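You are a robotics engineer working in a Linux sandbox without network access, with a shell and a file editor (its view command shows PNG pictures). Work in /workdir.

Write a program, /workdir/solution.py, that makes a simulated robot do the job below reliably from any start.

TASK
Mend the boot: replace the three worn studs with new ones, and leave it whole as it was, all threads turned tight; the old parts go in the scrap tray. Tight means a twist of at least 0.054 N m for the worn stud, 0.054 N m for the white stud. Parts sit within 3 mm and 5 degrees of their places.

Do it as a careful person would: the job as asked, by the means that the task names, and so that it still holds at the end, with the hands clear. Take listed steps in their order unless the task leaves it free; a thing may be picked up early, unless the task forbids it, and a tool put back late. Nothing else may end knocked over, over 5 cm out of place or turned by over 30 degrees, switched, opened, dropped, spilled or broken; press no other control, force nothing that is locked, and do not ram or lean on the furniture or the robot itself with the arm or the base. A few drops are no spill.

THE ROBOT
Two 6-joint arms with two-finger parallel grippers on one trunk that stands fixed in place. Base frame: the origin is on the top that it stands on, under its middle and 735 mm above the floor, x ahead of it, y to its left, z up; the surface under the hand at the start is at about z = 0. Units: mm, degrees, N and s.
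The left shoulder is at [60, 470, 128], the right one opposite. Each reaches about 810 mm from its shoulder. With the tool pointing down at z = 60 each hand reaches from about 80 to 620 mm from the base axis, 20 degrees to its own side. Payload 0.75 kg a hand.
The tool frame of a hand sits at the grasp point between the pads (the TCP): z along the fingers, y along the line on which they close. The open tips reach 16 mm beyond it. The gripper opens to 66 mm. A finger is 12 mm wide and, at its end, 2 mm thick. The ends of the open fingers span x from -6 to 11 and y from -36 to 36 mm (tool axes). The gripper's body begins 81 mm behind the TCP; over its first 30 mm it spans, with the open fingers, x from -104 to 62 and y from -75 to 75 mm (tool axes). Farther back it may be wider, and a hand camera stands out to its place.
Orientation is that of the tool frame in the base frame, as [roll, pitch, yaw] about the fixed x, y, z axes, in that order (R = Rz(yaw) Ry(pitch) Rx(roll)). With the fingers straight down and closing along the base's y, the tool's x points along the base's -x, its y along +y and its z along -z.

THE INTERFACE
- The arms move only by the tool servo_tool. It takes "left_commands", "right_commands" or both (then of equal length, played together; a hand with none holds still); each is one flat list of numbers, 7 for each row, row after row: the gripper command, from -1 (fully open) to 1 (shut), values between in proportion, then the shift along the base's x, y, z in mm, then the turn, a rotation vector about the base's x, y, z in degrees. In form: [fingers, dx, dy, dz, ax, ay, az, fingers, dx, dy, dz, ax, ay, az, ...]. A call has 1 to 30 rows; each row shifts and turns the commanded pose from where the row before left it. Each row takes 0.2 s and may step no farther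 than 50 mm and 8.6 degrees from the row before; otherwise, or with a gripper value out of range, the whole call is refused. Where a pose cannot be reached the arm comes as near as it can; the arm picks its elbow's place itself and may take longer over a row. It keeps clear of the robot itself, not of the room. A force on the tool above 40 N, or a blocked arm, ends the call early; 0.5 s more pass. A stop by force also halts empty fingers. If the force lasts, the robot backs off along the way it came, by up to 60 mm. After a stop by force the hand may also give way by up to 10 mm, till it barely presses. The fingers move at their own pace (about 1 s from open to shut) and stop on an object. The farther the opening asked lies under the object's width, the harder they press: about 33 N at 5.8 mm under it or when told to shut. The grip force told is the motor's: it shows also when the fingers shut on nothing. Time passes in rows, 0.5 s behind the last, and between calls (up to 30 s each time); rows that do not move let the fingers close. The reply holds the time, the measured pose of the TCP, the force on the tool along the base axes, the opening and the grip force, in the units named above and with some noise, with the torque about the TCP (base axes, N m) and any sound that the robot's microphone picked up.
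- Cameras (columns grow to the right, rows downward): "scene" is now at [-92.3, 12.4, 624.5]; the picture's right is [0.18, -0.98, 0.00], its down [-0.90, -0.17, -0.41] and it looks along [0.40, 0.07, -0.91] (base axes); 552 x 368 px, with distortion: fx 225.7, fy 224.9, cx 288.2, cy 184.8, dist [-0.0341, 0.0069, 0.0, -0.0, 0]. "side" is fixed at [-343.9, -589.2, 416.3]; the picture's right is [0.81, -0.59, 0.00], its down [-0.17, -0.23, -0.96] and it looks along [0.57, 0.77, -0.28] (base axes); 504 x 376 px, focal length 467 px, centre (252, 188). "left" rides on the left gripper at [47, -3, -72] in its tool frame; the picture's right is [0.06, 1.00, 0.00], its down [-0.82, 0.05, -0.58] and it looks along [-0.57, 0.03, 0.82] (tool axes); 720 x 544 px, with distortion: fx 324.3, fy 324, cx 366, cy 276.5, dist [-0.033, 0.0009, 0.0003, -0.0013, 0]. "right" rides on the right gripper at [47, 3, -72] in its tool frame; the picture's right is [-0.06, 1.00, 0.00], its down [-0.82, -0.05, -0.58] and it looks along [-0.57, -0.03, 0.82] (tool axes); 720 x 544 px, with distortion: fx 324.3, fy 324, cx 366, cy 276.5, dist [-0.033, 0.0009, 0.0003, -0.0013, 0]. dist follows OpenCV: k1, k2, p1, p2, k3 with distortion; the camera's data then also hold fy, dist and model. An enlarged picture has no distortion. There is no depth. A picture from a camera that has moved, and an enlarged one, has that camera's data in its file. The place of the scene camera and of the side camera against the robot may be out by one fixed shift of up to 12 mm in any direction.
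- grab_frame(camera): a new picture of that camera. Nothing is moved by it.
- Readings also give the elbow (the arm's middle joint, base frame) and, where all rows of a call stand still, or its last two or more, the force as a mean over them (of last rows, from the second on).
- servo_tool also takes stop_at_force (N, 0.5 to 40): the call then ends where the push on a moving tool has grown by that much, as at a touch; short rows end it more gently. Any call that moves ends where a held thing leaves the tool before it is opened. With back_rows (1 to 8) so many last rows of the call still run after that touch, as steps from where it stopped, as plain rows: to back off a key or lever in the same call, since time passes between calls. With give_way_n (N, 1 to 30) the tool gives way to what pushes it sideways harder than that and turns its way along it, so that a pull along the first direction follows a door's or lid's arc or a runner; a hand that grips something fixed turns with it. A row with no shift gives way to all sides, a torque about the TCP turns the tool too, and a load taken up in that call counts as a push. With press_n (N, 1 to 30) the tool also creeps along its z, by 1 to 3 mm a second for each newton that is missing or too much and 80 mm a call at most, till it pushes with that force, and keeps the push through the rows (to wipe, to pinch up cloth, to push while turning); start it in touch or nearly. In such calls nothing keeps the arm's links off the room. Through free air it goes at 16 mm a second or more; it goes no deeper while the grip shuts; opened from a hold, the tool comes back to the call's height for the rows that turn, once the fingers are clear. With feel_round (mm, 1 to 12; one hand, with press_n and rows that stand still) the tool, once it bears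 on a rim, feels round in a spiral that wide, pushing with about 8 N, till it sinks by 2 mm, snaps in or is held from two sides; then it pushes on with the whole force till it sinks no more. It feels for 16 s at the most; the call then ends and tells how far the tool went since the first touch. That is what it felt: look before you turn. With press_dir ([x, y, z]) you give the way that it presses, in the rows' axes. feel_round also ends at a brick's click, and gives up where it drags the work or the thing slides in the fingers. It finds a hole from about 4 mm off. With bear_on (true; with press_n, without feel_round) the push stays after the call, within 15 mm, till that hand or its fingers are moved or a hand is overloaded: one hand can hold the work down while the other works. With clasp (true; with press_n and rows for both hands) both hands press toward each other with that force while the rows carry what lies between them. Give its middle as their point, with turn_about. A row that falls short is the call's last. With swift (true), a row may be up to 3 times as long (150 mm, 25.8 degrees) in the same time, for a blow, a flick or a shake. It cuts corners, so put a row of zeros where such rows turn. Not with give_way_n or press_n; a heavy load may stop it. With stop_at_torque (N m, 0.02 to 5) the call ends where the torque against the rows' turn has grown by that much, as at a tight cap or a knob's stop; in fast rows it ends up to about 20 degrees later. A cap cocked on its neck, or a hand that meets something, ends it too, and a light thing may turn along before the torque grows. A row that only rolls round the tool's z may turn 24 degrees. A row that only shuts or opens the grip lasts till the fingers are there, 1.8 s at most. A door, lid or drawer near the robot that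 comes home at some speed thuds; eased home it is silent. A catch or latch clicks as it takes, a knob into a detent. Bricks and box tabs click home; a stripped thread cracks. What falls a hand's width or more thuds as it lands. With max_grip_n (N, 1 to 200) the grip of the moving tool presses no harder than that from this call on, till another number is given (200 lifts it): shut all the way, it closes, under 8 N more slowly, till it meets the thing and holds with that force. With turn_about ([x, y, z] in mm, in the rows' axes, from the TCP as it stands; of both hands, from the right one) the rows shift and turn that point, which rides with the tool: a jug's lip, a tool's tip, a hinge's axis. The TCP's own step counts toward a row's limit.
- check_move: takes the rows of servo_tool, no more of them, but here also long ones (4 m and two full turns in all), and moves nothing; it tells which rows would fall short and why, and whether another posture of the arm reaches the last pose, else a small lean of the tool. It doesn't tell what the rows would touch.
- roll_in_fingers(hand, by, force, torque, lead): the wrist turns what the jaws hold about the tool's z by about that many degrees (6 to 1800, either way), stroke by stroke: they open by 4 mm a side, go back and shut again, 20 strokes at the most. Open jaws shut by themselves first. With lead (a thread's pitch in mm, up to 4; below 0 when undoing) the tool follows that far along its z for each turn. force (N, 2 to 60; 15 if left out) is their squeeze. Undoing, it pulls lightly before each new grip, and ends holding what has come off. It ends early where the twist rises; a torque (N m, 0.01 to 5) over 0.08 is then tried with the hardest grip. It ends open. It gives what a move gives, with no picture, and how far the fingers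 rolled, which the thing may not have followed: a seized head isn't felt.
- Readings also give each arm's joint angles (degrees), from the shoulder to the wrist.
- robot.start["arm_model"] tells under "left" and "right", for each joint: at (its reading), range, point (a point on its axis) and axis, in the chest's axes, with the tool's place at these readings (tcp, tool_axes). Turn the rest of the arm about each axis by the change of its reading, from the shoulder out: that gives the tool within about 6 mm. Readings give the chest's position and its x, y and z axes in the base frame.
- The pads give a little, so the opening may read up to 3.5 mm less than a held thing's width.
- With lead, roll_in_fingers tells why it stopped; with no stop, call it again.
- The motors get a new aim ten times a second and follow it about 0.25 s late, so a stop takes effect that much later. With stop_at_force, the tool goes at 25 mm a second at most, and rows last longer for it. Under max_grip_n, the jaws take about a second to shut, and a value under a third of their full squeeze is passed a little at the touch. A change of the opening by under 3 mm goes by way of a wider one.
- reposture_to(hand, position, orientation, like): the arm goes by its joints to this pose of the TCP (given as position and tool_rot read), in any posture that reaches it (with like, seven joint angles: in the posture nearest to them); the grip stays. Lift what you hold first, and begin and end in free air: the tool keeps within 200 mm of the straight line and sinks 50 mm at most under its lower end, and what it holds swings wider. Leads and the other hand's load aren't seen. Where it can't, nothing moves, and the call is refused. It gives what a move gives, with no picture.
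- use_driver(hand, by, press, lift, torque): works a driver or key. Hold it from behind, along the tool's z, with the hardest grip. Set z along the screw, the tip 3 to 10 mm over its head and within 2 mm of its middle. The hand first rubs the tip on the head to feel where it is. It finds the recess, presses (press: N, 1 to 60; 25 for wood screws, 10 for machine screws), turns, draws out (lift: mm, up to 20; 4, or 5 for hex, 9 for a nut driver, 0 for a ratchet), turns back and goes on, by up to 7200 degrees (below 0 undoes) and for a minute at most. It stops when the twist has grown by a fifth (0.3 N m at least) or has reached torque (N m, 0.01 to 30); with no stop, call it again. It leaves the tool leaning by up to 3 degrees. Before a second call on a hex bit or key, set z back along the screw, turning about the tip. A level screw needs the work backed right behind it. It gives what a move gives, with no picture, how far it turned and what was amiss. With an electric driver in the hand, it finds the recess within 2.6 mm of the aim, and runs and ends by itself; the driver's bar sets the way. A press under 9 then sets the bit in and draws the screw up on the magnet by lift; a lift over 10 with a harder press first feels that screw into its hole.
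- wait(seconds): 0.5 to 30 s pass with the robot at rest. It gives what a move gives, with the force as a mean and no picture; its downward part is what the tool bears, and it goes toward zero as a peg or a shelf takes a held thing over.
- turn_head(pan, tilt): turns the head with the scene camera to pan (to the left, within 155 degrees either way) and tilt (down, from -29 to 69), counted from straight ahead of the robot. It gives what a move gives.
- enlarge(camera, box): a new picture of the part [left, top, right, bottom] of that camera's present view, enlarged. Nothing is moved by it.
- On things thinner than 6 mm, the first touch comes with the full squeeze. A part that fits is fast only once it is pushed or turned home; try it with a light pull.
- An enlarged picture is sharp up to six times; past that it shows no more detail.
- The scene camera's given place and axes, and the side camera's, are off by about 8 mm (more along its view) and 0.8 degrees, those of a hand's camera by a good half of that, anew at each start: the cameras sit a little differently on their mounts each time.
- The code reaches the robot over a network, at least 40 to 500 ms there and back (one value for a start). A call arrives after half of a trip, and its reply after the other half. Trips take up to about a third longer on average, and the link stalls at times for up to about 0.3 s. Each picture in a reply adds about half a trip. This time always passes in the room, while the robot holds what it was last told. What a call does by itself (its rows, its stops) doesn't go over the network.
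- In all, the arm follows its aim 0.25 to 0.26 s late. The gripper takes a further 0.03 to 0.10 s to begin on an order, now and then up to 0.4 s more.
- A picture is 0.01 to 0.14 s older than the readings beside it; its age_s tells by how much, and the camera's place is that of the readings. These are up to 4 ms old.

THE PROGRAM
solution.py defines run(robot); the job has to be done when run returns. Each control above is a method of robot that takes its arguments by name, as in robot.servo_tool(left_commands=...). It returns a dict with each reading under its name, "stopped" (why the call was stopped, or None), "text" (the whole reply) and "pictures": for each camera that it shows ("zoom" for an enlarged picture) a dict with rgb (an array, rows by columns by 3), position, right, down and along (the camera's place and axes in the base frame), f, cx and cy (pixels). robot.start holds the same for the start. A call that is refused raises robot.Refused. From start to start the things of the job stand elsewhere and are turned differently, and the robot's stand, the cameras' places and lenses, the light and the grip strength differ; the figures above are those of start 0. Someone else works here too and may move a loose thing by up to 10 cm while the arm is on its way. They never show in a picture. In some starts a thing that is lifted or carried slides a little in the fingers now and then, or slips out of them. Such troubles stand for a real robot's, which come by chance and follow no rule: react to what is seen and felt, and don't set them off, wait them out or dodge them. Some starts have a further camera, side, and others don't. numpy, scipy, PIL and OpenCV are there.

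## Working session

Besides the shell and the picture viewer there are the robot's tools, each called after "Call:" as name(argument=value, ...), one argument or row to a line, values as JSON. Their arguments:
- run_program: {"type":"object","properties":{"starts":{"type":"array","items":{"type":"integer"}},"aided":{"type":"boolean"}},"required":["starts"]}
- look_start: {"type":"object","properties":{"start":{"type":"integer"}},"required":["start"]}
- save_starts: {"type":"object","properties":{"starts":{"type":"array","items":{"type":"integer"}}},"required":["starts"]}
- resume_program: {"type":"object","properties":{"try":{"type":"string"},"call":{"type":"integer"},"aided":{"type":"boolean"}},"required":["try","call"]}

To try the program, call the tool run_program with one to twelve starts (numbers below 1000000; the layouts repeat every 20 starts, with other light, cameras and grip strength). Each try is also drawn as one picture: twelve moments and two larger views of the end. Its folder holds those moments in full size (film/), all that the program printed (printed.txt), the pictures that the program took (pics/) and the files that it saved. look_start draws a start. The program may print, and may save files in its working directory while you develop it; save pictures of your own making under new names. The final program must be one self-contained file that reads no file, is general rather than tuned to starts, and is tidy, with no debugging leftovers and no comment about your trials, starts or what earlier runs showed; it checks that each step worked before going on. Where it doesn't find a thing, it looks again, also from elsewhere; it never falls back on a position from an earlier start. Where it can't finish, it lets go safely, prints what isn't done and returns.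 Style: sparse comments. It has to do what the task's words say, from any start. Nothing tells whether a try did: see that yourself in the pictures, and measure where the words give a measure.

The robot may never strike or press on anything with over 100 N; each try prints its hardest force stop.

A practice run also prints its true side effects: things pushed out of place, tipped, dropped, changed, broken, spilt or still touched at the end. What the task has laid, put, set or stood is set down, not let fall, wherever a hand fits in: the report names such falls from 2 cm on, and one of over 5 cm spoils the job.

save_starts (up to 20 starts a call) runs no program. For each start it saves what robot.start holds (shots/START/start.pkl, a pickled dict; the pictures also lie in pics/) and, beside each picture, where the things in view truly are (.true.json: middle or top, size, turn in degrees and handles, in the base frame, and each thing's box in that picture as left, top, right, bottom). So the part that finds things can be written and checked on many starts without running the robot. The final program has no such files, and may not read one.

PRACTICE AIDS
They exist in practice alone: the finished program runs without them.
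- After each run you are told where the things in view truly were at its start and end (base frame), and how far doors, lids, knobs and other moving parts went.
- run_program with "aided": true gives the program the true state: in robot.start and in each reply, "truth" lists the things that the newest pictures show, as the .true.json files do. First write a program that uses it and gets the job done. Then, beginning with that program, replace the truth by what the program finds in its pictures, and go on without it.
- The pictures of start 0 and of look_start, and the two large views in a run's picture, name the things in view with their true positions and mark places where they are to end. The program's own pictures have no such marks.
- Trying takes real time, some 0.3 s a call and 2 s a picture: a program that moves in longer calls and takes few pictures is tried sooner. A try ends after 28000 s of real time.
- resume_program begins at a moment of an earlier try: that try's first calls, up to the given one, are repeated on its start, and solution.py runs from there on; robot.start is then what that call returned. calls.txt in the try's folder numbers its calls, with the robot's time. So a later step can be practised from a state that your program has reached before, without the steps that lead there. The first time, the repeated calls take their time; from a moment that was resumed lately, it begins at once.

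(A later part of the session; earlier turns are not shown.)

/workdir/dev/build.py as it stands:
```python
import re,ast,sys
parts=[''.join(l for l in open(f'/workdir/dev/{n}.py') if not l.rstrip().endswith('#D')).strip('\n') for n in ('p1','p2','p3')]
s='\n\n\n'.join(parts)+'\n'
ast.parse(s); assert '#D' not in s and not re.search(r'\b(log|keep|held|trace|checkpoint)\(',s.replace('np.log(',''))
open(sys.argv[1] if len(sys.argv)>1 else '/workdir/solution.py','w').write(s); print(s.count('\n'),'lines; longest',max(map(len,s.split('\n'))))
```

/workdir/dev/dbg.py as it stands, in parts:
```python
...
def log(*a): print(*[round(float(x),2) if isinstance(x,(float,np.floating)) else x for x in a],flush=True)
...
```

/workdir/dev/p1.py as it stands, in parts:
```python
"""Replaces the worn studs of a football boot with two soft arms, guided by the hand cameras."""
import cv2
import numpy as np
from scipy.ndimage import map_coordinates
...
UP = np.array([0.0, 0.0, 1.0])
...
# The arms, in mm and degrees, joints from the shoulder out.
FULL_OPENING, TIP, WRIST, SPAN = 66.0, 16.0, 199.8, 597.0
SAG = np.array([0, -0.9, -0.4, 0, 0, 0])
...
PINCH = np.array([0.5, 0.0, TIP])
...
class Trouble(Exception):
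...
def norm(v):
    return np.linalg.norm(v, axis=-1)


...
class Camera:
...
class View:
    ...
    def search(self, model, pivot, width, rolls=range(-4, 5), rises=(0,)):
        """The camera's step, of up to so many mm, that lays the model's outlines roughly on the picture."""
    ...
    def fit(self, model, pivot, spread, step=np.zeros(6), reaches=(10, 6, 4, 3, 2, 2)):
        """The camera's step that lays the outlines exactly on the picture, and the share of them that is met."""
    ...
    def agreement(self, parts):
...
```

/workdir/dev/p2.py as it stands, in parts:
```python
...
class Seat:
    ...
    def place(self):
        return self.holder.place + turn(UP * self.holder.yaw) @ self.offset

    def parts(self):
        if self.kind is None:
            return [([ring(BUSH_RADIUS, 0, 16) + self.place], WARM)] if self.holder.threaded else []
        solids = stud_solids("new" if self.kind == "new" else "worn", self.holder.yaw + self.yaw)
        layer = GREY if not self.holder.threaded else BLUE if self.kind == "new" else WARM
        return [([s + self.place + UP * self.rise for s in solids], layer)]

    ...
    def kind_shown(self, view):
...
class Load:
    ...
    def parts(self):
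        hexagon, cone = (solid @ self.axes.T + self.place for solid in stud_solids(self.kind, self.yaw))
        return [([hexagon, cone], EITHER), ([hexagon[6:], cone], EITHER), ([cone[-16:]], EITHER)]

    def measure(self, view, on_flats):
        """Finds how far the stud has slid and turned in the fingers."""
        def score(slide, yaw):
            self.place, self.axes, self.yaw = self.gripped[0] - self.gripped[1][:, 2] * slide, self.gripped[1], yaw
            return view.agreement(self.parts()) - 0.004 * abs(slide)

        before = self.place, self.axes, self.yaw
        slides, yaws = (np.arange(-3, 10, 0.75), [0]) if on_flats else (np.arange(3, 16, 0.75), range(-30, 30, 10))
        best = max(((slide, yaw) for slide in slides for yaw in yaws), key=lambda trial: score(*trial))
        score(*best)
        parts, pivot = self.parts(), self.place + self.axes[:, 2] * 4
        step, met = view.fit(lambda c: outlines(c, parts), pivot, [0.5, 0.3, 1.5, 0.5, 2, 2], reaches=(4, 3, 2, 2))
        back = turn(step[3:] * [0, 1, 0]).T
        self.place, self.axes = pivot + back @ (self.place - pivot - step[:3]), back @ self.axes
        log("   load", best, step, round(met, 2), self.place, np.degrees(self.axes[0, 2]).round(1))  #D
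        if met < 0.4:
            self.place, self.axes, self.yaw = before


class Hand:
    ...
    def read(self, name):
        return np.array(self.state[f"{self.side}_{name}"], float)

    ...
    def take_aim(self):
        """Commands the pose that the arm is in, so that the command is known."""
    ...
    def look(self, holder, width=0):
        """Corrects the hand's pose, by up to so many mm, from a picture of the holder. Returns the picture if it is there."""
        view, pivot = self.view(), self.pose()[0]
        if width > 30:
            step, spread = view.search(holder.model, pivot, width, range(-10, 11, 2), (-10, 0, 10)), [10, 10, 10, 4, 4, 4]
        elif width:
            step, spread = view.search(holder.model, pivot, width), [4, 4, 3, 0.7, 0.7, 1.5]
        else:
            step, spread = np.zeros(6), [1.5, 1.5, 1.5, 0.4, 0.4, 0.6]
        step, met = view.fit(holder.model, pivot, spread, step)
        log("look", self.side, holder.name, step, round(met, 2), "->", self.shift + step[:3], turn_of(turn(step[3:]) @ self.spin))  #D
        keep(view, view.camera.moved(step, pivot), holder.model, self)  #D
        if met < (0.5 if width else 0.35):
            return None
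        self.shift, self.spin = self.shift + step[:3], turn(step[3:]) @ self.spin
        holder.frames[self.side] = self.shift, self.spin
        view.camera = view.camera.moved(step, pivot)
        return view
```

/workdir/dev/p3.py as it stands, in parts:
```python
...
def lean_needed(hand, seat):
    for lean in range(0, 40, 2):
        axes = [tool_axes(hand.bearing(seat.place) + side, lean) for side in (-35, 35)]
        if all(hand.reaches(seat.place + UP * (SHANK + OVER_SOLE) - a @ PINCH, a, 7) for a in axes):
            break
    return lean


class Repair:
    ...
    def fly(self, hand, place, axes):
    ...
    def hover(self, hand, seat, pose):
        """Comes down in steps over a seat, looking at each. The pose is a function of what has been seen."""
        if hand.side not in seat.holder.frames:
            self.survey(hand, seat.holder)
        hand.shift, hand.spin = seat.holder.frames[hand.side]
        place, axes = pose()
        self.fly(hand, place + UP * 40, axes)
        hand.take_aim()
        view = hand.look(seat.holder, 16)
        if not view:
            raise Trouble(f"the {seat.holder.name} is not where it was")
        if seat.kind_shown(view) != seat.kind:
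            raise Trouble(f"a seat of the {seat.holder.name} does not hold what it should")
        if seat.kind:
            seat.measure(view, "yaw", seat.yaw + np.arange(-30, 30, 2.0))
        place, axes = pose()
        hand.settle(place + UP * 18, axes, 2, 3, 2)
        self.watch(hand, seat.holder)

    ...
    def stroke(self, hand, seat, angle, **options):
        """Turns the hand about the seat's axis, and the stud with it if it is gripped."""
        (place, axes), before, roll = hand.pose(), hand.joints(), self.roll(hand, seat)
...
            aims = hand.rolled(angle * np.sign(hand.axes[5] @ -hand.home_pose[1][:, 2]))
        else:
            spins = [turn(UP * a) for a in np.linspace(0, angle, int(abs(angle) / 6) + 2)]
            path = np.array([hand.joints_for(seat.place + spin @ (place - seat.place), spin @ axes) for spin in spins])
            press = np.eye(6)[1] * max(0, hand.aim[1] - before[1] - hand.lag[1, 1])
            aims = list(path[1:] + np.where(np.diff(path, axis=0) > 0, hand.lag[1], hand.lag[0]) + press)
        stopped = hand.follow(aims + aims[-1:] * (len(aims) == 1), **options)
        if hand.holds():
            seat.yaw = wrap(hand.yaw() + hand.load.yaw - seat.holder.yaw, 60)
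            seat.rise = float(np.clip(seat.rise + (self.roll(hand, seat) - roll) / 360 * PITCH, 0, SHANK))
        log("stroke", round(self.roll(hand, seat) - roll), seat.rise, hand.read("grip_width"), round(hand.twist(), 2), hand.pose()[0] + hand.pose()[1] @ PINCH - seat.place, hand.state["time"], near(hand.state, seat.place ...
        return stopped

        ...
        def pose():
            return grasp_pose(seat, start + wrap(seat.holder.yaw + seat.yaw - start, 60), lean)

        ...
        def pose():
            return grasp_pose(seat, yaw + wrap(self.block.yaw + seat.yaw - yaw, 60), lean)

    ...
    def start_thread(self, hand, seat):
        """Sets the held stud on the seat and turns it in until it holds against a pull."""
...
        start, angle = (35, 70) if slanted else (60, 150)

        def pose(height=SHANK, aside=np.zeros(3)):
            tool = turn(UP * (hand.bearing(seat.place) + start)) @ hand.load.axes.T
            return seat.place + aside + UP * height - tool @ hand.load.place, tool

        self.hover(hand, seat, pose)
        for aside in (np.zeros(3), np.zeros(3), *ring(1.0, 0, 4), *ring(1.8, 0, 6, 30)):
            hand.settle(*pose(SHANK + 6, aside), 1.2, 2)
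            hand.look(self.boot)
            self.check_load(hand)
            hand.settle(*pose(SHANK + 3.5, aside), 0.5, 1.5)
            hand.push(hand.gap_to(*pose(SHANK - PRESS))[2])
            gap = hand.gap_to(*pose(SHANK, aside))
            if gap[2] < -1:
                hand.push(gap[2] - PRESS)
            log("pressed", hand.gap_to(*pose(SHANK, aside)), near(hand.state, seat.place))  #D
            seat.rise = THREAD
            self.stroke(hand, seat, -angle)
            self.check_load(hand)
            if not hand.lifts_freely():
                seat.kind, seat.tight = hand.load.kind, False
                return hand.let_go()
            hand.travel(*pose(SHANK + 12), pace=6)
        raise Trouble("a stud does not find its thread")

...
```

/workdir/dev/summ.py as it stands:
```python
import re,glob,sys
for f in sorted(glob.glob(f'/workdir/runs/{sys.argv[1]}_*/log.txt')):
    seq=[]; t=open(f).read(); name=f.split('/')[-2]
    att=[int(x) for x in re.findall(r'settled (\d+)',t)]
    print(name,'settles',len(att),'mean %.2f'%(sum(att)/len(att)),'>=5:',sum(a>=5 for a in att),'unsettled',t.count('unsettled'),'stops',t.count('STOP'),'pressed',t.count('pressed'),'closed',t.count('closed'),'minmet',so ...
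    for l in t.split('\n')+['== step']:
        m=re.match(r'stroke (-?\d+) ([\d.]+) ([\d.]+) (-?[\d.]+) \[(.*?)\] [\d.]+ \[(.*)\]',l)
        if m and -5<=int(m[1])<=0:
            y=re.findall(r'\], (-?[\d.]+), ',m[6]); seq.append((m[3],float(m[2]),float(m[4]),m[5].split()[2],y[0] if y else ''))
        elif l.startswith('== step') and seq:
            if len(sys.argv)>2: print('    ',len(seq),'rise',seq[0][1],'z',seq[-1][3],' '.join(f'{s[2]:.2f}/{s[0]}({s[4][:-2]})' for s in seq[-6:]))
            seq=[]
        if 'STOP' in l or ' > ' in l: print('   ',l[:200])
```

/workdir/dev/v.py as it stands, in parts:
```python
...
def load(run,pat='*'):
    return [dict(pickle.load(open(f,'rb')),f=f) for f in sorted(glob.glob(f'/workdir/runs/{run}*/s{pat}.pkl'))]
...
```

```bash
cd /workdir/dev; cat > ed.py <<'E'
def sub(fn,pairs):
    s=open(fn).read()
    for a,b in pairs:
        assert s.count(a)==1,(fn,a,s.count(a))
        s=s.replace(a,b)
    open(fn,'w').write(s)
def between(fn,a,b,new):
    s=open(fn).read(); i=s.index(a); j=s.index(b,i) if b else len(s)
    open(fn,'w').write(s[:i]+new+s[j:])
E
python3 - <<'E'
from ed import *
between('p2.py','        def score(slide, yaw):','        parts, pivot = self.parts()','''        def score(aside, slide, yaw):
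            self.place, self.axes, self.yaw = self.gripped[0] + self.gripped[1] @ [aside, 0, -slide], self.gripped[1], yaw
            return view.agreement(self.parts()) - 0.008 * norm(self.place - before[0])

        before = self.place, self.axes, self.yaw
        slides, yaws = (range(-4, 10), [0]) if on_flats else (range(2, 16), range(-30, 30, 12))
        best = max(product(np.arange(-5, 5.1, 0.5), slides, yaws), key=lambda trial: score(*trial))
        score(*best)
''')
sub('p1.py',[("import cv2\n","from itertools import product\n\nimport cv2\n"),("199.8, 597.0","199.8, 592.0")])
sub('p3.py',[("a @ PINCH, a, 7)","a @ PINCH, a, 2)")])
between('p2.py','        if width > 30:','        log("look"','''        if width > 30:
            starts, spread = [view.search(holder.model, pivot, width, range(-10, 11, 2), (-10, 0, 10))], [10, 10, 10, 4, 4, 4]
        elif width:
            starts, spread = [view.search(holder.model, pivot, w) for w in (width, width / 3)], [4, 4, 3, 0.7, 0.7, 1.5]
        else:
            starts, spread = [], [1.5, 1.5, 1.5, 0.4, 0.4, 0.6]
        step, met = max((view.fit(holder.model, pivot, spread, start) for start in [np.zeros(6), *starts]), key=lambda fit: fit[1])
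''')
between('p3.py','''        place, axes = pose()
        self.fly(hand, place + UP * 40, axes)''','''        if seat.kind_shown(view) != seat.kind:''','''        place, axes = pose()
        for height in (40, 65):
            self.fly(hand, place + UP * height, axes)
            hand.take_aim()
            view = hand.look(seat.holder, 16)
            if view:
                break
        else:
            raise Trouble(f"the {seat.holder.name} is not where it was")
''')
E
time python3 t_load.py ../runs/035_start138 ../runs/035_start112 ../runs/035_start229 ../runs/035_start151 ../runs/035_start156
cat > t_176.py <<'E'
from t_load import *
import p2
run='../runs/035_start176'
calls=[l.split() for l in open(run+'/calls.txt')]; grabs=[float(c[1]) for c in calls if c[3]=='grab_frame']
fs=sorted(f for f in glob.glob(run+'/pics/*.png') if not f.split('/')[-1].startswith('000'))
p2.keep=lambda *a:None; p2.log=print
for k,t in re.findall(r'checkpoint (\d+) time ([\d.]+)',open(run+'/log.txt').read())[2:]:
    rep=pickle.load(open(f'{run}/ck{int(k):02d}.pkl','rb')); h=rep.hands[0]
    f=[f for f,tt in zip(fs,grabs) if tt<float(t)+.5][-1]; j=json.load(open(f[:-4]+'.json')); j['rgb']=cv2.imread(f)[...,::-1]
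    h.snapshot=lambda:Camera(j,*h.mount); h.look(rep.boot,16)
E
python3 t_176.py
```

```text
start138 7 new [ 0.7 18.1] [-3.7  4.5] t 0.5 a0.66 | [-3.7  4.5] t 0.5 a0.54 | [-2.3  1. ] t 2.2 a0.53
start138 8 new [ 0.7 18.1] [-4.5  5.9] t 0.3 a0.36 | [-3.7  4.4] t 1.0 a0.67 | [-2.8  2.4] t 2.0 a0.54
start138 10 new [ 0.6 15.8] [ 0.2 -0.7] t-0.6 a0.59 | [ 0.9 -2.4] t 0.3 a0.69 | [ 0.8 -2.3] t 0.3 a0.69
start138 13 new [ 0.1 17.3] [ 0.9 -1.7] t-0.1 a0.65 | [ 0.8 -1.3] t-0.4 a0.60 | [ 0.8 -1.5] t-0.1 a0.57
start138 16 new [ 0.4 17.5] [-0.3  0.8] t-0.5 a0.69 | [-0.   0.3] t-0.2 a0.58 | [ 0.6 -1.6] t 1.0 a0.53
start112 7 new [ 0.6 17.5] [ 0.  -0.9] t 1.7 a0.65 | [-0.3 -0.2] t 1.5 a0.60 | [ 0.1 -0.6] t 1.1 a0.59
start112 9 new [ 0.2 16.1] [ 0.4 -2.4] t 0.6 a0.60 | [ 0.5 -2.6] t 0.5 a0.69 | [ 0.5 -2.5] t 0.4 a0.69
start112 12 new [ 0.8 18. ] [-0.1 -0.3] t 0.2 a0.62 | [ 0.5 -2. ] t 1.0 a0.61 | [ 0.5 -2. ] t 1.1 a0.70
start112 15 new [ 1.3 17.4] [ 0.1 -1.5] t 0.8 a0.66 | [ 0.1 -1.3] t 0.6 a0.66 | [-0.2 -0.6] t 0.3 a0.64
start229 7 new [ 0.4 17.9] [ 0.1 -1.1] t 1.5 a0.72 | [ 0.2 -1.1] t 1.5 a0.66
start229 8 new [ 0.4 17.9] [0.1 0.8] t 0.9 a0.55 | [ 0.7 -0.8] t 1.8 a0.70 | [ 0.6 -0.5] t 1.6 a0.62
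start229 10 new [ 1.  15.5] [ 0.3 -0.9] t 0.4 a0.64 | [ 0.7 -1.8] t 0.7 a0.67 | [ 0.8 -2.1] t 0.7 a0.69
start229 13 new [-0.1 17.4] [0.6 1.2] t-1.1 a0.57 | [ 2.2 -2.9] t 0.9 a0.70 | [ 2.2 -2.7] t 0.6 a0.70
start229 16 new [ 0.1 17.5] [ 0.4 -1.7] t 1.0 a0.68 | [ 0.4 -1.8] t 1.2 a0.68 | [ 0.6 -1.9] t 1.0 a0.64
start151 3 worn [ 0.5 15.3] [-0.   0.2] t 0.3 a0.70 | [-0.3  0.5] t 0.6 a0.63 | [-0.1  0.3] t 0.3 a0.69
start151 9 new [ 1.2 19. ] [-1.   0.6] t 0.5 a0.58 | [-1.   0.8] t 0.3 a0.57 | [-1.   0.7] t 0.4 a0.58
start151 12 new [ 0.9 17.4] [ 1. -2.] t 1.1 a0.69 | [ 0.8 -1.7] t 1.0 a0.64 | [ 0.8 -1.5] t 0.9 a0.61
start151 15 new [ 1.2 17.8] [ 0.5 -1.3] t 0.5 a0.65 | [ 0.4 -0.8] t 0.3 a0.63 | [ 0.5 -0.8] t 0.0 a0.59
start156 7 new [ 2.1 19.2] [-0.2 -0.3] t 0.7 a0.66 | [-0.2 -0.3] t 0.6 a0.71 | [-0.6 -0.4] t 0.7 a0.68
start156 10 new [ 0.4 17.4] [-0.   0.1] t 0.2 a0.71 | [ 0.2 -0.5] t 0.4 a0.62 | [ 1.  -2.6] t 1.4 a0.66
start156 13 new [ 0.8 16.9] [ 0.2 -1.1] t 1.3 a0.63 | [-0.2 -0.2] t 0.9 a0.58 | [-0.2 -0.1] t 0.9 a0.59
look left boot [-0.46  0.99  1.4   0.02 -0.26  0.01] 0.61 -> [-5.72 -3.8   3.72] [-2.18  0.   -1.1 ]
look left boot [-0.78  1.17  3.84  0.16 -0.63  0.49] 0.63 -> [-5.27 -3.17  3.85] [-2.5   0.52 -1.4 ]
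look left boot [-1.13  1.02  3.96  0.04 -0.69  0.58] 0.67 -> [-5.44 -3.08  4.15] [-2.48  0.48 -1.36]
look left boot [-1.08  0.93  3.96  0.08 -0.62  0.63] 0.6 -> [-5.54 -3.14  4.09] [-2.46  0.44 -1.3 ]
look left boot [-0.84  1.04  3.65  0.01 -0.53  0.51] 0.62 -> [-5.35 -3.17  3.77] [-2.56  0.52 -1.45]
look left boot [-0.99  1.58  4.25  0.   -0.52  0.45] 0.68 -> [-5.41 -2.71  4.28] [-2.61  0.67 -1.53]
real	0m28.622s
user	0m28.443s
sys	0m0.105s
```

```bash
cd /workdir/dev; python3 - <<'E'
from ed import *
sub('p2.py',[('''    def measure(self, view, on_flats):''','''    def centred(self):
        return abs(self.place[0] - PINCH[0]) < 2.5 and abs(self.axes[0, 2]) < np.sin(np.radians(3))

    def measure(self, view, on_flats):''')])
sub('p3.py',[("""        if axes[2, 2] < -np.cos(np.radians(3)) and not seat.lean[hand]:""","""        if axes[2, 2] < -np.cos(np.radians(3)) and not seat.lean[hand] and (not hand.load or hand.load.centred()):"""),
("""        slanted = abs(hand.load.axes[0, 2]) > np.sin(np.radians(3)) or seat.lean[hand]
        start, angle = (35, 70) if slanted else (60, 150)
""","""        start, angle = (60, 150) if hand.load.centred() and not seat.lean[hand] else (35, 70)
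""")])
E
python3 build.py /tmp/s.py
```

```text
1186 lines; longest 145
```

Call:
run_program(
  starts=[176,138,196,249,113,114,117,118,119,120,121,171],
  aided=true,
)

```text
start 176: the program ran to its end; ended at 985 s after 603 calls; force stops 0; side effects: none; picture: runs/036_start176/film.png
truly, at the start (base frame, mm): white stud middle [297.0, -211.0, 31.0], turned -90.0 degrees; white stud middle [336.0, -98.0, 140.0], turned -90.0 degrees; white stud middle [278.0, -40.0, 140.0], turned -90.0 degrees; white stud middle [297.0, -258.0, 31.0], turned -90.0 degrees; white stud middle [297.0, -305.0, 31.0], turned -90.0 degrees; white stud middle [328.0, 90.0, 140.0], turned -90.0 degrees; worn stud middle [284.0, -98.0, 137.0], turned -90.0 degrees; worn stud middle [336.0, -40.0, 137.0], turned -90.0 degrees; worn stud middle [285.0, 90.0, 137.0], turned -90.0 degrees; scrap tray top [307.0, 237.0, 12.0], turned -87.0 degrees; boot stand middle [307.0, -8.0, 71.0], turned -90.0 degrees; stud block middle [297.0, -258.0, 16.0], turned -90.0 degrees; red work board middle [307.0, -8.0, 4.0], turned -90.0 degrees; scrap tray middle [307.0, 237.0, 19.0], turned -87.0 degrees; stud leaflet middle [572.0, 80.0, 133.0], turned -91.0 degrees
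truly, at the end (base frame, mm): white stud middle [335.0, -39.0, 140.0], turned -125.0 degrees; white stud middle [335.0, -97.0, 140.0], turned -90.0 degrees; white stud middle [277.0, -39.0, 140.0], turned -90.0 degrees; white stud middle [284.0, 91.0, 140.0], turned 86.0 degrees; white stud middle [283.0, -97.0, 140.0], turned 118.0 degrees; white stud middle [327.0, 91.0, 140.0], turned -90.0 degrees; worn stud middle [325.0, 227.0, 20.0], turned 163.0 degrees; worn stud middle [298.0, 267.0, 20.0], turned 167.0 degrees; worn stud middle [293.0, 239.0, 21.0], turned 106.0 degrees; scrap tray top [307.0, 237.0, 12.0], turned -87.0 degrees; stud block middle [297.0, -258.0, 16.0], turned -90.0 degrees; scrap tray middle [307.0, 237.0, 19.0], turned -87.0 degrees
Done: three new studs are tight, the worn ones lie in the tray.

start 138: the program ran to its end; ended at 974 s after 542 calls; force stops 0; side effects: none; picture: runs/036_start138/film.png
truly, at the start (base frame, mm): white stud middle [247.0, -161.0, 31.0], turned -90.0 degrees; white stud middle [286.0, -48.0, 140.0], turned -90.0 degrees; white stud middle [228.0, 10.0, 140.0], turned -90.0 degrees; white stud middle [247.0, -208.0, 31.0], turned -90.0 degrees; white stud middle [247.0, -255.0, 31.0], turned -90.0 degrees; white stud middle [278.0, 140.0, 140.0], turned -90.0 degrees; worn stud middle [234.0, -48.0, 137.0], turned -90.0 degrees; worn stud middle [286.0, 10.0, 137.0], turned -90.0 degrees; worn stud middle [235.0, 140.0, 137.0], turned -90.0 degrees; scrap tray top [257.0, 287.0, 12.0], turned -87.0 degrees; boot stand middle [257.0, 42.0, 71.0], turned -90.0 degrees; stud block middle [247.0, -208.0, 16.0], turned -90.0 degrees; red work board middle [257.0, 42.0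, 4.0], turned -90.0 degrees; scrap tray middle [257.0, 287.0, 19.0], turned -87.0 degrees; stud leaflet middle [555.0, 59.0, 133.0], turned -80.0 degrees
truly, at the end (base frame, mm): white stud middle [233.0, -47.0, 140.0], turned -118.0 degrees; white stud middle [285.0, -47.0, 140.0], turned -90.0 degrees; white stud middle [227.0, 11.0, 140.0], turned -90.0 degrees; white stud middle [285.0, 11.0, 140.0], turned 121.0 degrees; white stud middle [235.0, 141.0, 140.0], turned 167.0 degrees; white stud middle [278.0, 141.0, 140.0], turned -90.0 degrees; worn stud middle [244.0, 317.0, 21.0], turned 105.0 degrees; worn stud middle [266.0, 306.0, 21.0], turned 107.0 degrees; worn stud middle [270.0, 277.0, 21.0], turned 103.0 degrees; scrap tray top [257.0, 287.0, 12.0], turned -87.0 degrees; scrap tray middle [257.0, 287.0, 19.0], turned -87.0 degrees; stud block middle [247.0, -209.0, 16.0], turned -90.0 degrees; boot stand middle [257.0, 43.0, 71.0], turned -90.0 degrees
Done: three new studs are tight, the worn ones lie in the tray.

start 196: the program ran to its end; ended at 1070 s after 580 calls; force stops 0; side effects: none; picture: runs/036_start196/film.png
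truly, at the start (base frame, mm): white stud middle [297.0, -211.0, 31.0], turned -90.0 degrees; white stud middle [336.0, -98.0, 140.0], turned -90.0 degrees; white stud middle [278.0, -40.0, 140.0], turned -90.0 degrees; white stud middle [297.0, -258.0, 31.0], turned -90.0 degrees; white stud middle [297.0, -305.0, 31.0], turned -90.0 degrees; white stud middle [328.0, 90.0, 140.0], turned -90.0 degrees; worn stud middle [284.0, -98.0, 137.0], turned -90.0 degrees; worn stud middle [336.0, -40.0, 137.0], turned -90.0 degrees; worn stud middle [285.0, 90.0, 137.0], turned -90.0 degrees; scrap tray top [307.0, 237.0, 12.0], turned -87.0 degrees; boot stand middle [307.0, -8.0, 71.0], turned -90.0 degrees; stud block middle [297.0, -258.0, 16.0], turned -90.0 degrees; red work board middle [307.0, -8.0, 4.0], turned -90.0 degrees; scrap tray middle [307.0, 237.0, 19.0], turned -87.0 degrees; stud leaflet middle [572.0, 80.0, 133.0], turned -91.0 degrees
truly, at the end (base frame, mm): white stud middle [335.0, -41.0, 140.0], turned -123.0 degrees; white stud middle [334.0, -99.0, 140.0], turned -90.0 degrees; white stud middle [277.0, -41.0, 140.0], turned -90.0 degrees; white stud middle [284.0, 89.0, 140.0], turned 101.0 degrees; white stud middle [282.0, -99.0, 140.0], turned 118.0 degrees; white stud middle [327.0, 89.0, 140.0], turned -90.0 degrees; worn stud middle [320.0, 235.0, 20.0], turned 177.0 degrees; worn stud middle [291.0, 259.0, 20.0], turned -178.0 degrees; worn stud middle [318.0, 259.0, 21.0], turned 111.0 degrees; scrap tray top [307.0, 237.0, 12.0], turned -87.0 degrees; stud block middle [297.0, -258.0, 16.0], turned -90.0 degrees; scrap tray middle [307.0, 237.0, 19.0], turned -87.0 degrees
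Done: three new studs are tight, the worn ones lie in the tray.

start 249: the program ran to its end; ended at 1150 s after 669 calls; force stops 0; side effects: none; picture: runs/036_start249/film.png
truly, at the start (base frame, mm): white stud middle [297.0, -161.0, 31.0], turned -90.0 degrees; white stud middle [336.0, -48.0, 140.0], turned -90.0 degrees; white stud middle [278.0, 10.0, 140.0], turned -90.0 degrees; white stud middle [297.0, -208.0, 31.0], turned -90.0 degrees; white stud middle [297.0, -255.0, 31.0], turned -90.0 degrees; white stud middle [328.0, 140.0, 140.0], turned -90.0 degrees; worn stud middle [284.0, -48.0, 137.0], turned -90.0 degrees; worn stud middle [336.0, 10.0, 137.0], turned -90.0 degrees; worn stud middle [285.0, 140.0, 137.0], turned -90.0 degrees; scrap tray top [307.0, 287.0, 12.0], turned -87.0 degrees; boot stand middle [307.0, 42.0, 71.0], turned -90.0 degrees; stud block middle [297.0, -208.0, 16.0], turned -90.0 degrees; red work board middle [307.0, 42.0, 4.0], turned -90.0 degrees; scrap tray middle [307.0, 287.0, 19.0], turned -87.0 degrees; stud leaflet middle [587.0, 139.0, 133.0], turned -101.0 degrees
truly, at the end (base frame, mm): white stud middle [335.0, 11.0, 140.0], turned -169.0 degrees; white stud middle [335.0, -47.0, 140.0], turned -90.0 degrees; white stud middle [277.0, 11.0, 140.0], turned -90.0 degrees; white stud middle [283.0, -47.0, 140.0], turned 174.0 degrees; white stud middle [285.0, 141.0, 140.0], turned -139.0 degrees; white stud middle [328.0, 141.0, 140.0], turned -90.0 degrees; worn stud middle [324.0, 281.0, 20.0], turned 154.0 degrees; worn stud middle [290.0, 314.0, 20.0], turned 87.0 degrees; worn stud middle [316.0, 308.0, 21.0], turned 113.0 degrees; scrap tray top [307.0,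 287.0, 12.0], turned -87.0 degrees; scrap tray middle [307.0, 287.0, 19.0], turned -87.0 degrees; stud block middle [297.0, -208.0, 16.0], turned -90.0 degrees; boot stand middle [306.0, 43.0, 71.0], turned -90.0 degrees
Done: three new studs are tight, the worn ones lie in the tray.

start 113: the program ran to its end; ended at 1264 s after 619 calls; force stops 0; side effects: none; picture: runs/036_start113/film.png
truly, at the start (base frame, mm): white stud middle [147.0, -161.0, 31.0], turned -90.0 degrees; white stud middle [186.0, -48.0, 140.0], turned -90.0 degrees; white stud middle [128.0, 10.0, 140.0], turned -90.0 degrees; white stud middle [147.0, -208.0, 31.0], turned -90.0 degrees; white stud middle [147.0, -255.0, 31.0], turned -90.0 degrees; white stud middle [178.0, 140.0, 140.0], turned -90.0 degrees; worn stud middle [134.0, -48.0, 137.0], turned -90.0 degrees; worn stud middle [186.0, 10.0, 137.0], turned -90.0 degrees; worn stud middle [135.0, 140.0, 137.0], turned -90.0 degrees; scrap tray top [157.0, 287.0, 12.0], turned -87.0 degrees; boot stand middle [157.0, 42.0, 71.0], turned -90.0 degrees; stud leaflet middle [489.0, 11.0, 133.0], turned -91.0 degrees; stud block middle [147.0, -208.0, 16.0], turned -90.0 degrees; red work board middle [157.0, 42.0, 4.0], turned -90.0 degrees; scrap tray middle [157.0, 287.0, 19.0], turned -87.0 degrees
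truly, at the end (base frame, mm): white stud middle [185.0, 9.0, 140.0], turned -129.0 degrees; white stud middle [185.0, -49.0, 140.0], turned -91.0 degrees; white stud middle [127.0, 10.0, 140.0], turned -91.0 degrees; white stud middle [133.0, -48.0, 140.0], turned 69.0 degrees; white stud middle [136.0, 140.0, 140.0], turned 162.0 degrees; white stud middle [179.0, 139.0, 140.0], turned -91.0 degrees; worn stud middle [176.0, 277.0, 21.0], turned 103.0 degrees; worn stud middle [132.0, 316.0, 20.0], turned 75.0 degrees; worn stud middle [163.0, 318.0, 21.0], turned 109.0 degrees; scrap tray top [157.0, 287.0, 12.0], turned -87.0 degrees; scrap tray middle [157.0, 287.0, 19.0], turned -87.0 degrees; stud block middle [147.0, -208.0, 16.0], turned -90.0 degrees
Trouble: the right hand does not get to its place
Done: three new studs are tight, the worn ones lie in the tray.

start 114: the program ran to its end; ended at 867 s after 534 calls; force stops 0; side effects: none; picture: runs/036_start114/film.png
truly, at the start (base frame, mm): white stud middle [197.0, -161.0, 31.0], turned -90.0 degrees; white stud middle [236.0, -48.0, 140.0], turned -90.0 degrees; white stud middle [178.0, 10.0, 140.0], turned -90.0 degrees; white stud middle [197.0, -208.0, 31.0], turned -90.0 degrees; white stud middle [197.0, -255.0, 31.0], turned -90.0 degrees; white stud middle [228.0, 140.0, 140.0], turned -90.0 degrees; worn stud middle [184.0, -48.0, 137.0], turned -90.0 degrees; worn stud middle [236.0, 10.0, 137.0], turned -90.0 degrees; worn stud middle [185.0, 140.0, 137.0], turned -90.0 degrees; scrap tray top [207.0, 287.0, 12.0], turned -87.0 degrees; stud leaflet middle [489.0, 152.0, 133.0], turned -106.0 degrees; boot stand middle [207.0, 42.0, 71.0], turned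 -90.0 degrees; stud block middle [197.0, -208.0, 16.0], turned -90.0 degrees; scrap tray middle [207.0, 287.0, 19.0], turned -87.0 degrees; red work board middle [207.0, 42.0, 4.0], turned -90.0 degrees
truly, at the end (base frame, mm): white stud middle [236.0, 9.0, 140.0], turned -121.0 degrees; white stud middle [235.0, -49.0, 140.0], turned -90.0 degrees; white stud middle [178.0, 10.0, 140.0], turned -90.0 degrees; white stud middle [183.0, -49.0, 140.0], turned 179.0 degrees; white stud middle [185.0, 139.0, 140.0], turned 167.0 degrees; white stud middle [228.0, 139.0, 140.0], turned -90.0 degrees; worn stud middle [213.0, 306.0, 20.0], turned 109.0 degrees; worn stud middle [192.0, 311.0, 21.0], turned 103.0 degrees; worn stud middle [217.0, 275.0, 21.0], turned 104.0 degrees; scrap tray top [207.0, 287.0, 12.0], turned -87.0 degrees; scrap tray middle [207.0, 287.0, 19.0], turned -87.0 degrees; stud block middle [197.0, -208.0, 16.0], turned -90.0 degrees; stud leaflet middle [489.0, 152.0, 133.0], turned -106.0 degrees; boot stand middle [207.0, 41.0, 71.0], turned -90.0 degrees
Done: three new studs are tight, the worn ones lie in the tray.

start 117: the program ran to its end; ended at 972 s after 600 calls; force stops 0; side effects: none; picture: runs/036_start117/film.png
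truly, at the start (base frame, mm): white stud middle [197.0, -161.0, 31.0], turned -90.0 degrees; white stud middle [236.0, -48.0, 140.0], turned -90.0 degrees; white stud middle [178.0, 10.0, 140.0], turned -90.0 degrees; white stud middle [197.0, -208.0, 31.0], turned -90.0 degrees; white stud middle [197.0, -255.0, 31.0], turned -90.0 degrees; white stud middle [228.0, 140.0, 140.0], turned -90.0 degrees; worn stud middle [184.0, -48.0, 137.0], turned -90.0 degrees; worn stud middle [236.0, 10.0, 137.0], turned -90.0 degrees; worn stud middle [185.0, 140.0, 137.0], turned -90.0 degrees; scrap tray top [207.0, 287.0, 12.0], turned -87.0 degrees; boot stand middle [207.0, 42.0, 71.0], turned -90.0 degrees; stud block middle [197.0, -208.0, 16.0], turned -90.0 degrees; stud leaflet middle [466.0, -10.0, 133.0], turned -101.0 degrees; red work board middle [207.0, 42.0, 4.0], turned -90.0 degrees; scrap tray middle [207.0, 287.0, 19.0], turned -87.0 degrees
truly, at the end (base frame, mm): white stud middle [235.0, 9.0, 140.0], turned -120.0 degrees; white stud middle [235.0, -49.0, 140.0], turned -90.0 degrees; white stud middle [177.0, 10.0, 140.0], turned -90.0 degrees; white stud middle [183.0, -48.0, 140.0], turned -175.0 degrees; white stud middle [185.0, 140.0, 140.0], turned 160.0 degrees; white stud middle [228.0, 139.0, 140.0], turned -90.0 degrees; worn stud middle [221.0, 278.0, 21.0], turned 95.0 degrees; worn stud middle [197.0, 306.0, 21.0], turned 97.0 degrees; worn stud middle [199.0, 278.0, 21.0], turned 108.0 degrees; scrap tray top [207.0, 287.0, 12.0], turned -87.0 degrees; scrap tray middle [207.0, 287.0, 19.0], turned -87.0 degrees; stud block middle [197.0, -208.0, 16.0], turned -90.0 degrees; boot stand middle [206.0, 42.0, 71.0], turned -90.0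 degrees
Done: three new studs are tight, the worn ones lie in the tray.

start 118: the program ran to its end; ended at 1028 s after 588 calls; force stops 0; side effects: none; picture: runs/036_start118/film.png
truly, at the start (base frame, mm): white stud middle [247.0, -161.0, 31.0], turned -90.0 degrees; white stud middle [286.0, -48.0, 140.0], turned -90.0 degrees; white stud middle [228.0, 10.0, 140.0], turned -90.0 degrees; white stud middle [247.0, -208.0, 31.0], turned -90.0 degrees; white stud middle [247.0, -255.0, 31.0], turned -90.0 degrees; white stud middle [278.0, 140.0, 140.0], turned -90.0 degrees; worn stud middle [234.0, -48.0, 137.0], turned -90.0 degrees; worn stud middle [286.0, 10.0, 137.0], turned -90.0 degrees; worn stud middle [235.0, 140.0, 137.0], turned -90.0 degrees; scrap tray top [257.0, 287.0, 12.0], turned -87.0 degrees; boot stand middle [257.0, 42.0, 71.0], turned -90.0 degrees; red work board middle [257.0, 42.0, 4.0], turned -90.0 degrees; stud block middle [247.0, -208.0, 16.0], turned -90.0 degrees; scrap tray middle [257.0, 287.0, 19.0], turned -87.0 degrees; stud leaflet middle [555.0, 58.0, 133.0], turned -80.0 degrees
truly, at the end (base frame, mm): white stud middle [233.0, -48.0, 140.0], turned -135.0 degrees; white stud middle [285.0, -48.0, 140.0], turned -90.0 degrees; white stud middle [227.0, 10.0, 140.0], turned -90.0 degrees; white stud middle [285.0, 10.0, 140.0], turned 179.0 degrees; white stud middle [235.0, 140.0, 140.0], turned 169.0 degrees; white stud middle [278.0, 140.0, 140.0], turned -90.0 degrees; worn stud middle [243.0, 315.0, 21.0], turned 167.0 degrees; worn stud middle [269.0, 276.0, 21.0], turned 104.0 degrees; worn stud middle [244.0, 290.0, 21.0], turned 100.0 degrees; scrap tray top [257.0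, 287.0, 12.0], turned -87.0 degrees; scrap tray middle [257.0, 287.0, 19.0], turned -87.0 degrees; stud block middle [247.0, -208.0, 16.0], turned -90.0 degrees; boot stand middle [257.0, 42.0, 71.0], turned -90.0 degrees
Done: three new studs are tight, the worn ones lie in the tray.

start 119: the program ran to its end; ended at 961 s after 577 calls; force stops 0; side effects: none; picture: runs/036_start119/film.png
truly, at the start (base frame, mm): white stud middle [197.0, -161.0, 31.0], turned -90.0 degrees; white stud middle [236.0, -48.0, 140.0], turned -90.0 degrees; white stud middle [178.0, 10.0, 140.0], turned -90.0 degrees; white stud middle [197.0, -208.0, 31.0], turned -90.0 degrees; white stud middle [197.0, -255.0, 31.0], turned -90.0 degrees; white stud middle [228.0, 140.0, 140.0], turned -90.0 degrees; worn stud middle [184.0, -48.0, 137.0], turned -90.0 degrees; worn stud middle [236.0, 10.0, 137.0], turned -90.0 degrees; worn stud middle [185.0, 140.0, 137.0], turned -90.0 degrees; scrap tray top [207.0, 287.0, 12.0], turned -87.0 degrees; boot stand middle [207.0, 42.0, 71.0], turned -90.0 degrees; stud leaflet middle [481.0, -6.0, 133.0], turned -101.0 degrees; stud block middle [197.0, -208.0, 16.0], turned -90.0 degrees; red work board middle [207.0, 42.0, 4.0], turned -90.0 degrees; scrap tray middle [207.0, 287.0, 19.0], turned -87.0 degrees
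truly, at the end (base frame, mm): white stud middle [235.0, 9.0, 140.0], turned -115.0 degrees; white stud middle [235.0, -49.0, 140.0], turned -90.0 degrees; white stud middle [177.0, 9.0, 140.0], turned -90.0 degrees; white stud middle [183.0, -49.0, 140.0], turned 127.0 degrees; white stud middle [185.0, 139.0, 140.0], turned 165.0 degrees; white stud middle [228.0, 139.0, 140.0], turned -90.0 degrees; worn stud middle [226.0, 280.0, 20.0], turned 102.0 degrees; worn stud middle [192.0, 310.0, 21.0], turned 104.0 degrees; worn stud middle [196.0, 269.0, 21.0], turned 113.0 degrees; scrap tray top [207.0, 287.0, 12.0], turned -87.0 degrees; scrap tray middle [207.0, 287.0, 19.0], turned -87.0 degrees; stud block middle [197.0, -208.0, 16.0], turned -90.0 degrees; boot stand middle [206.0, 41.0, 71.0], turned -90.0 degrees
Done: three new studs are tight, the worn ones lie in the tray.

start 120: the program ran to its end; ended at 956 s after 555 calls; force stops 0; side effects: none; picture: runs/036_start120/film.png
truly, at the start (base frame, mm): white stud middle [147.0, -161.0, 31.0], turned -90.0 degrees; white stud middle [186.0, -48.0, 140.0], turned -90.0 degrees; white stud middle [128.0, 10.0, 140.0], turned -90.0 degrees; white stud middle [147.0, -208.0, 31.0], turned -90.0 degrees; white stud middle [147.0, -255.0, 31.0], turned -90.0 degrees; white stud middle [178.0, 140.0, 140.0], turned -90.0 degrees; worn stud middle [134.0, -48.0, 137.0], turned -90.0 degrees; worn stud middle [186.0, 10.0, 137.0], turned -90.0 degrees; worn stud middle [135.0, 140.0, 137.0], turned -90.0 degrees; scrap tray top [157.0, 287.0, 12.0], turned -87.0 degrees; boot stand middle [157.0, 42.0, 71.0], turned -90.0 degrees; stud leaflet middle [419.0, -56.0, 133.0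], turned -99.0 degrees; stud block middle [147.0, -208.0, 16.0], turned -90.0 degrees; red work board middle [157.0, 42.0, 4.0], turned -90.0 degrees; scrap tray middle [157.0, 287.0, 19.0], turned -87.0 degrees
truly, at the end (base frame, mm): white stud middle [185.0, 9.0, 140.0], turned -107.0 degrees; white stud middle [185.0, -49.0, 140.0], turned -90.0 degrees; white stud middle [127.0, 10.0, 140.0], turned -90.0 degrees; white stud middle [133.0, -48.0, 140.0], turned -163.0 degrees; white stud middle [135.0, 140.0, 140.0], turned 156.0 degrees; white stud middle [178.0, 139.0, 140.0], turned -90.0 degrees; worn stud middle [145.0, 307.0, 20.0], turned 170.0 degrees; worn stud middle [170.0, 310.0, 21.0], turned 95.0 degrees; worn stud middle [167.0, 277.0, 21.0], turned 105.0 degrees; scrap tray top [157.0, 287.0, 12.0], turned -87.0 degrees; scrap tray middle [157.0, 287.0, 19.0], turned -87.0 degrees; stud block middle [147.0, -208.0, 16.0], turned -90.0 degrees; stud leaflet middle [419.0, -56.0, 133.0], turned -99.0 degrees
Done: three new studs are tight, the worn ones lie in the tray.

start 121: the program ran to its end; ended at 1036 s after 596 calls; force stops 0; side effects: none; picture: runs/036_start121/film.png
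truly, at the start (base frame, mm): white stud middle [197.0, -161.0, 31.0], turned -90.0 degrees; white stud middle [236.0, -48.0, 140.0], turned -90.0 degrees; white stud middle [178.0, 10.0, 140.0], turned -90.0 degrees; white stud middle [197.0, -208.0, 31.0], turned -90.0 degrees; white stud middle [197.0, -255.0, 31.0], turned -90.0 degrees; white stud middle [228.0, 140.0, 140.0], turned -90.0 degrees; worn stud middle [184.0, -48.0, 137.0], turned -90.0 degrees; worn stud middle [236.0, 10.0, 137.0], turned -90.0 degrees; worn stud middle [185.0, 140.0, 137.0], turned -90.0 degrees; scrap tray top [207.0, 287.0, 12.0], turned -87.0 degrees; boot stand middle [207.0, 42.0, 71.0], turned -90.0 degrees; stud leaflet middle [483.0, 66.0, 133.0], turned -80.0 degrees; stud block middle [197.0, -208.0, 16.0], turned -90.0 degrees; scrap tray middle [207.0, 287.0, 19.0], turned -87.0 degrees; red work board middle [207.0, 42.0, 4.0], turned -90.0 degrees
truly, at the end (base frame, mm): white stud middle [235.0, 10.0, 140.0], turned -137.0 degrees; white stud middle [235.0, -48.0, 140.0], turned -90.0 degrees; white stud middle [177.0, 10.0, 140.0], turned -90.0 degrees; white stud middle [183.0, -48.0, 140.0], turned 127.0 degrees; white stud middle [185.0, 140.0, 140.0], turned 168.0 degrees; white stud middle [228.0, 140.0, 140.0], turned -90.0 degrees; worn stud middle [218.0, 283.0, 21.0], turned 105.0 degrees; worn stud middle [181.0, 311.0, 20.0], turned 84.0 degrees; worn stud middle [215.0, 319.0, 21.0], turned 111.0 degrees; scrap tray top [207.0, 288.0, 12.0], turned -86.0 degrees; scrap tray middle [207.0, 288.0, 19.0], turned -86.0 degrees; stud block middle [197.0, -208.0, 16.0], turned -90.0 degrees; boot stand middle [207.0, 42.0, 71.0], turned -90.0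 degrees
Done: three new studs are tight, the worn ones lie in the tray.

start 171: the program ran to its end; ended at 1058 s after 571 calls; force stops 0; side effects: none; picture: runs/036_start171/film.png
truly, at the start (base frame, mm): white stud middle [147.0, -211.0, 31.0], turned -90.0 degrees; white stud middle [186.0, -98.0, 140.0], turned -90.0 degrees; white stud middle [128.0, -40.0, 140.0], turned -90.0 degrees; white stud middle [147.0, -258.0, 31.0], turned -90.0 degrees; white stud middle [147.0, -305.0, 31.0], turned -90.0 degrees; white stud middle [178.0, 90.0, 140.0], turned -90.0 degrees; worn stud middle [134.0, -98.0, 137.0], turned -90.0 degrees; worn stud middle [186.0, -40.0, 137.0], turned -90.0 degrees; worn stud middle [135.0, 90.0, 137.0], turned -90.0 degrees; scrap tray top [157.0, 237.0, 12.0], turned -87.0 degrees; stud leaflet middle [483.0, -68.0, 133.0], turned -93.0 degrees; stud block middle [147.0, -258.0, 16.0], turned -90.0 degrees; boot stand middle [157.0, -8.0, 71.0], turned -90.0 degrees; red work board middle [157.0, -8.0, 4.0], turned -90.0 degrees; scrap tray middle [157.0, 237.0, 19.0], turned -87.0 degrees
truly, at the end (base frame, mm): white stud middle [185.0, -40.0, 140.0], turned -110.0 degrees; white stud middle [185.0, -98.0, 140.0], turned -90.0 degrees; white stud middle [127.0, -40.0, 140.0], turned -90.0 degrees; white stud middle [133.0, -98.0, 140.0], turned -165.0 degrees; white stud middle [135.0, 90.0, 140.0], turned 113.0 degrees; white stud middle [178.0, 90.0, 140.0], turned -90.0 degrees; worn stud middle [173.0, 227.0, 21.0], turned 165.0 degrees; worn stud middle [148.0, 264.0, 21.0], turned 89.0 degrees; worn stud middle [151.0, 228.0, 21.0], turned 116.0 degrees; scrap tray top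 [157.0, 236.0, 12.0], turned -87.0 degrees; stud block middle [147.0, -256.0, 16.0], turned -90.0 degrees; scrap tray middle [157.0, 236.0, 19.0], turned -87.0 degrees; stud leaflet middle [483.0, -68.0, 133.0], turned -93.0 degrees
Done: three new studs are tight, the worn ones lie in the tray.
```

```bash
cd /workdir/dev; python3 summ.py 036
```

```text
036_start113 settles 104 mean 1.03 >=5: 4 unsettled 1 stops 0 pressed 4 closed 40 minmet [0.48, 0.61, 0.66]
          attempt:495 > work:471 > advance:423 > start_thread:314 > settle:330
036_start114 settles 100 mean 0.87 >=5: 2 unsettled 0 stops 0 pressed 4 closed 39 minmet [0.55, 0.66, 0.69]
036_start117 settles 102 mean 1.25 >=5: 6 unsettled 0 stops 0 pressed 4 closed 40 minmet [0.62, 0.63, 0.67]
036_start118 settles 109 mean 0.95 >=5: 3 unsettled 0 stops 0 pressed 4 closed 43 minmet [0.67, 0.67, 0.69]
036_start119 settles 102 mean 1.02 >=5: 4 unsettled 0 stops 0 pressed 4 closed 40 minmet [0.61, 0.66, 0.66]
036_start120 settles 102 mean 0.97 >=5: 2 unsettled 0 stops 0 pressed 4 closed 40 minmet [0.57, 0.59, 0.6]
036_start121 settles 102 mean 1.10 >=5: 5 unsettled 0 stops 0 pressed 4 closed 40 minmet [0.61, 0.67, 0.7]
036_start138 settles 102 mean 0.85 >=5: 0 unsettled 0 stops 0 pressed 4 closed 40 minmet [0.64, 0.66, 0.67]
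036_start171 settles 103 mean 1.06 >=5: 4 unsettled 0 stops 0 pressed 4 closed 40 minmet [0.61, 0.64, 0.65]
036_start176 settles 111 mean 0.95 >=5: 5 unsettled 0 stops 0 pressed 3 closed 45 minmet [0.45, 0.47, 0.48]
036_start196 settles 109 mean 0.86 >=5: 1 unsettled 0 stops 0 pressed 3 closed 44 minmet [0.51, 0.51, 0.53]
036_start249 settles 112 mean 1.45 >=5: 7 unsettled 0 stops 0 pressed 4 closed 44 minmet [0.53, 0.68, 0.68]
```

```bash
cd /workdir; ls; ls dev; wc -l dev/*.py; ls runs | tail -20
```

```text
dev
pics
runs
shots
solution.py
start0
__pycache__
arm.py
ba.py
bak
bak2
base.py
boot.py
build.py
ck_a.pkl
ck_b.pkl
ck_c.pkl
ck_d.pkl
core.py
core_old.py
data.py
dbg.py
ed.py
fing.pkl
fing.py
k2.py
kin.py
lib.py
p1.py
p2.py
p3.py
poses.pkl
scratch
sol_v1.py
stub.py
summ.py
t1.py
t2.py
t3.py
t30.py
t31.py
t32.py
t33.py
t4.py
t5.py
t6.py
t7.py
t_176.py
t_lean.py
t_load.py
t_load2.py
trays.pkl
v.py
vis.py
   178 dev/arm.py
    49 dev/ba.py
   206 dev/base.py
    88 dev/boot.py
     5 dev/build.py
   328 dev/core.py
   328 dev/core_old.py
     6 dev/data.py
    78 dev/dbg.py
     9 dev/ed.py
    48 dev/fing.py
    21 dev/k2.py
    33 dev/kin.py
    32 dev/lib.py
   324 dev/p1.py
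   376 dev/p2.py
   512 dev/p3.py
  1175 dev/sol_v1.py
     2 dev/stub.py
    13 dev/summ.py
    16 dev/t1.py
    24 dev/t2.py
    30 dev/t3.py
    12 dev/t30.py
    16 dev/t31.py
    20 dev/t32.py
    16 dev/t33.py
    23 dev/t4.py
     7 dev/t5.py
    27 dev/t6.py
     6 dev/t7.py
    10 dev/t_176.py
    10 dev/t_lean.py
    24 dev/t_load.py
    15 dev/t_load2.py
    12 dev/v.py
    41 dev/vis.py
  4120 total
035_start131
035_start138
035_start151
035_start156
035_start176
035_start189
035_start209
035_start229
036_start113
036_start114
036_start117
036_start118
036_start119
036_start120
036_start121
036_start138
036_start171
036_start176
036_start196
036_start249
```

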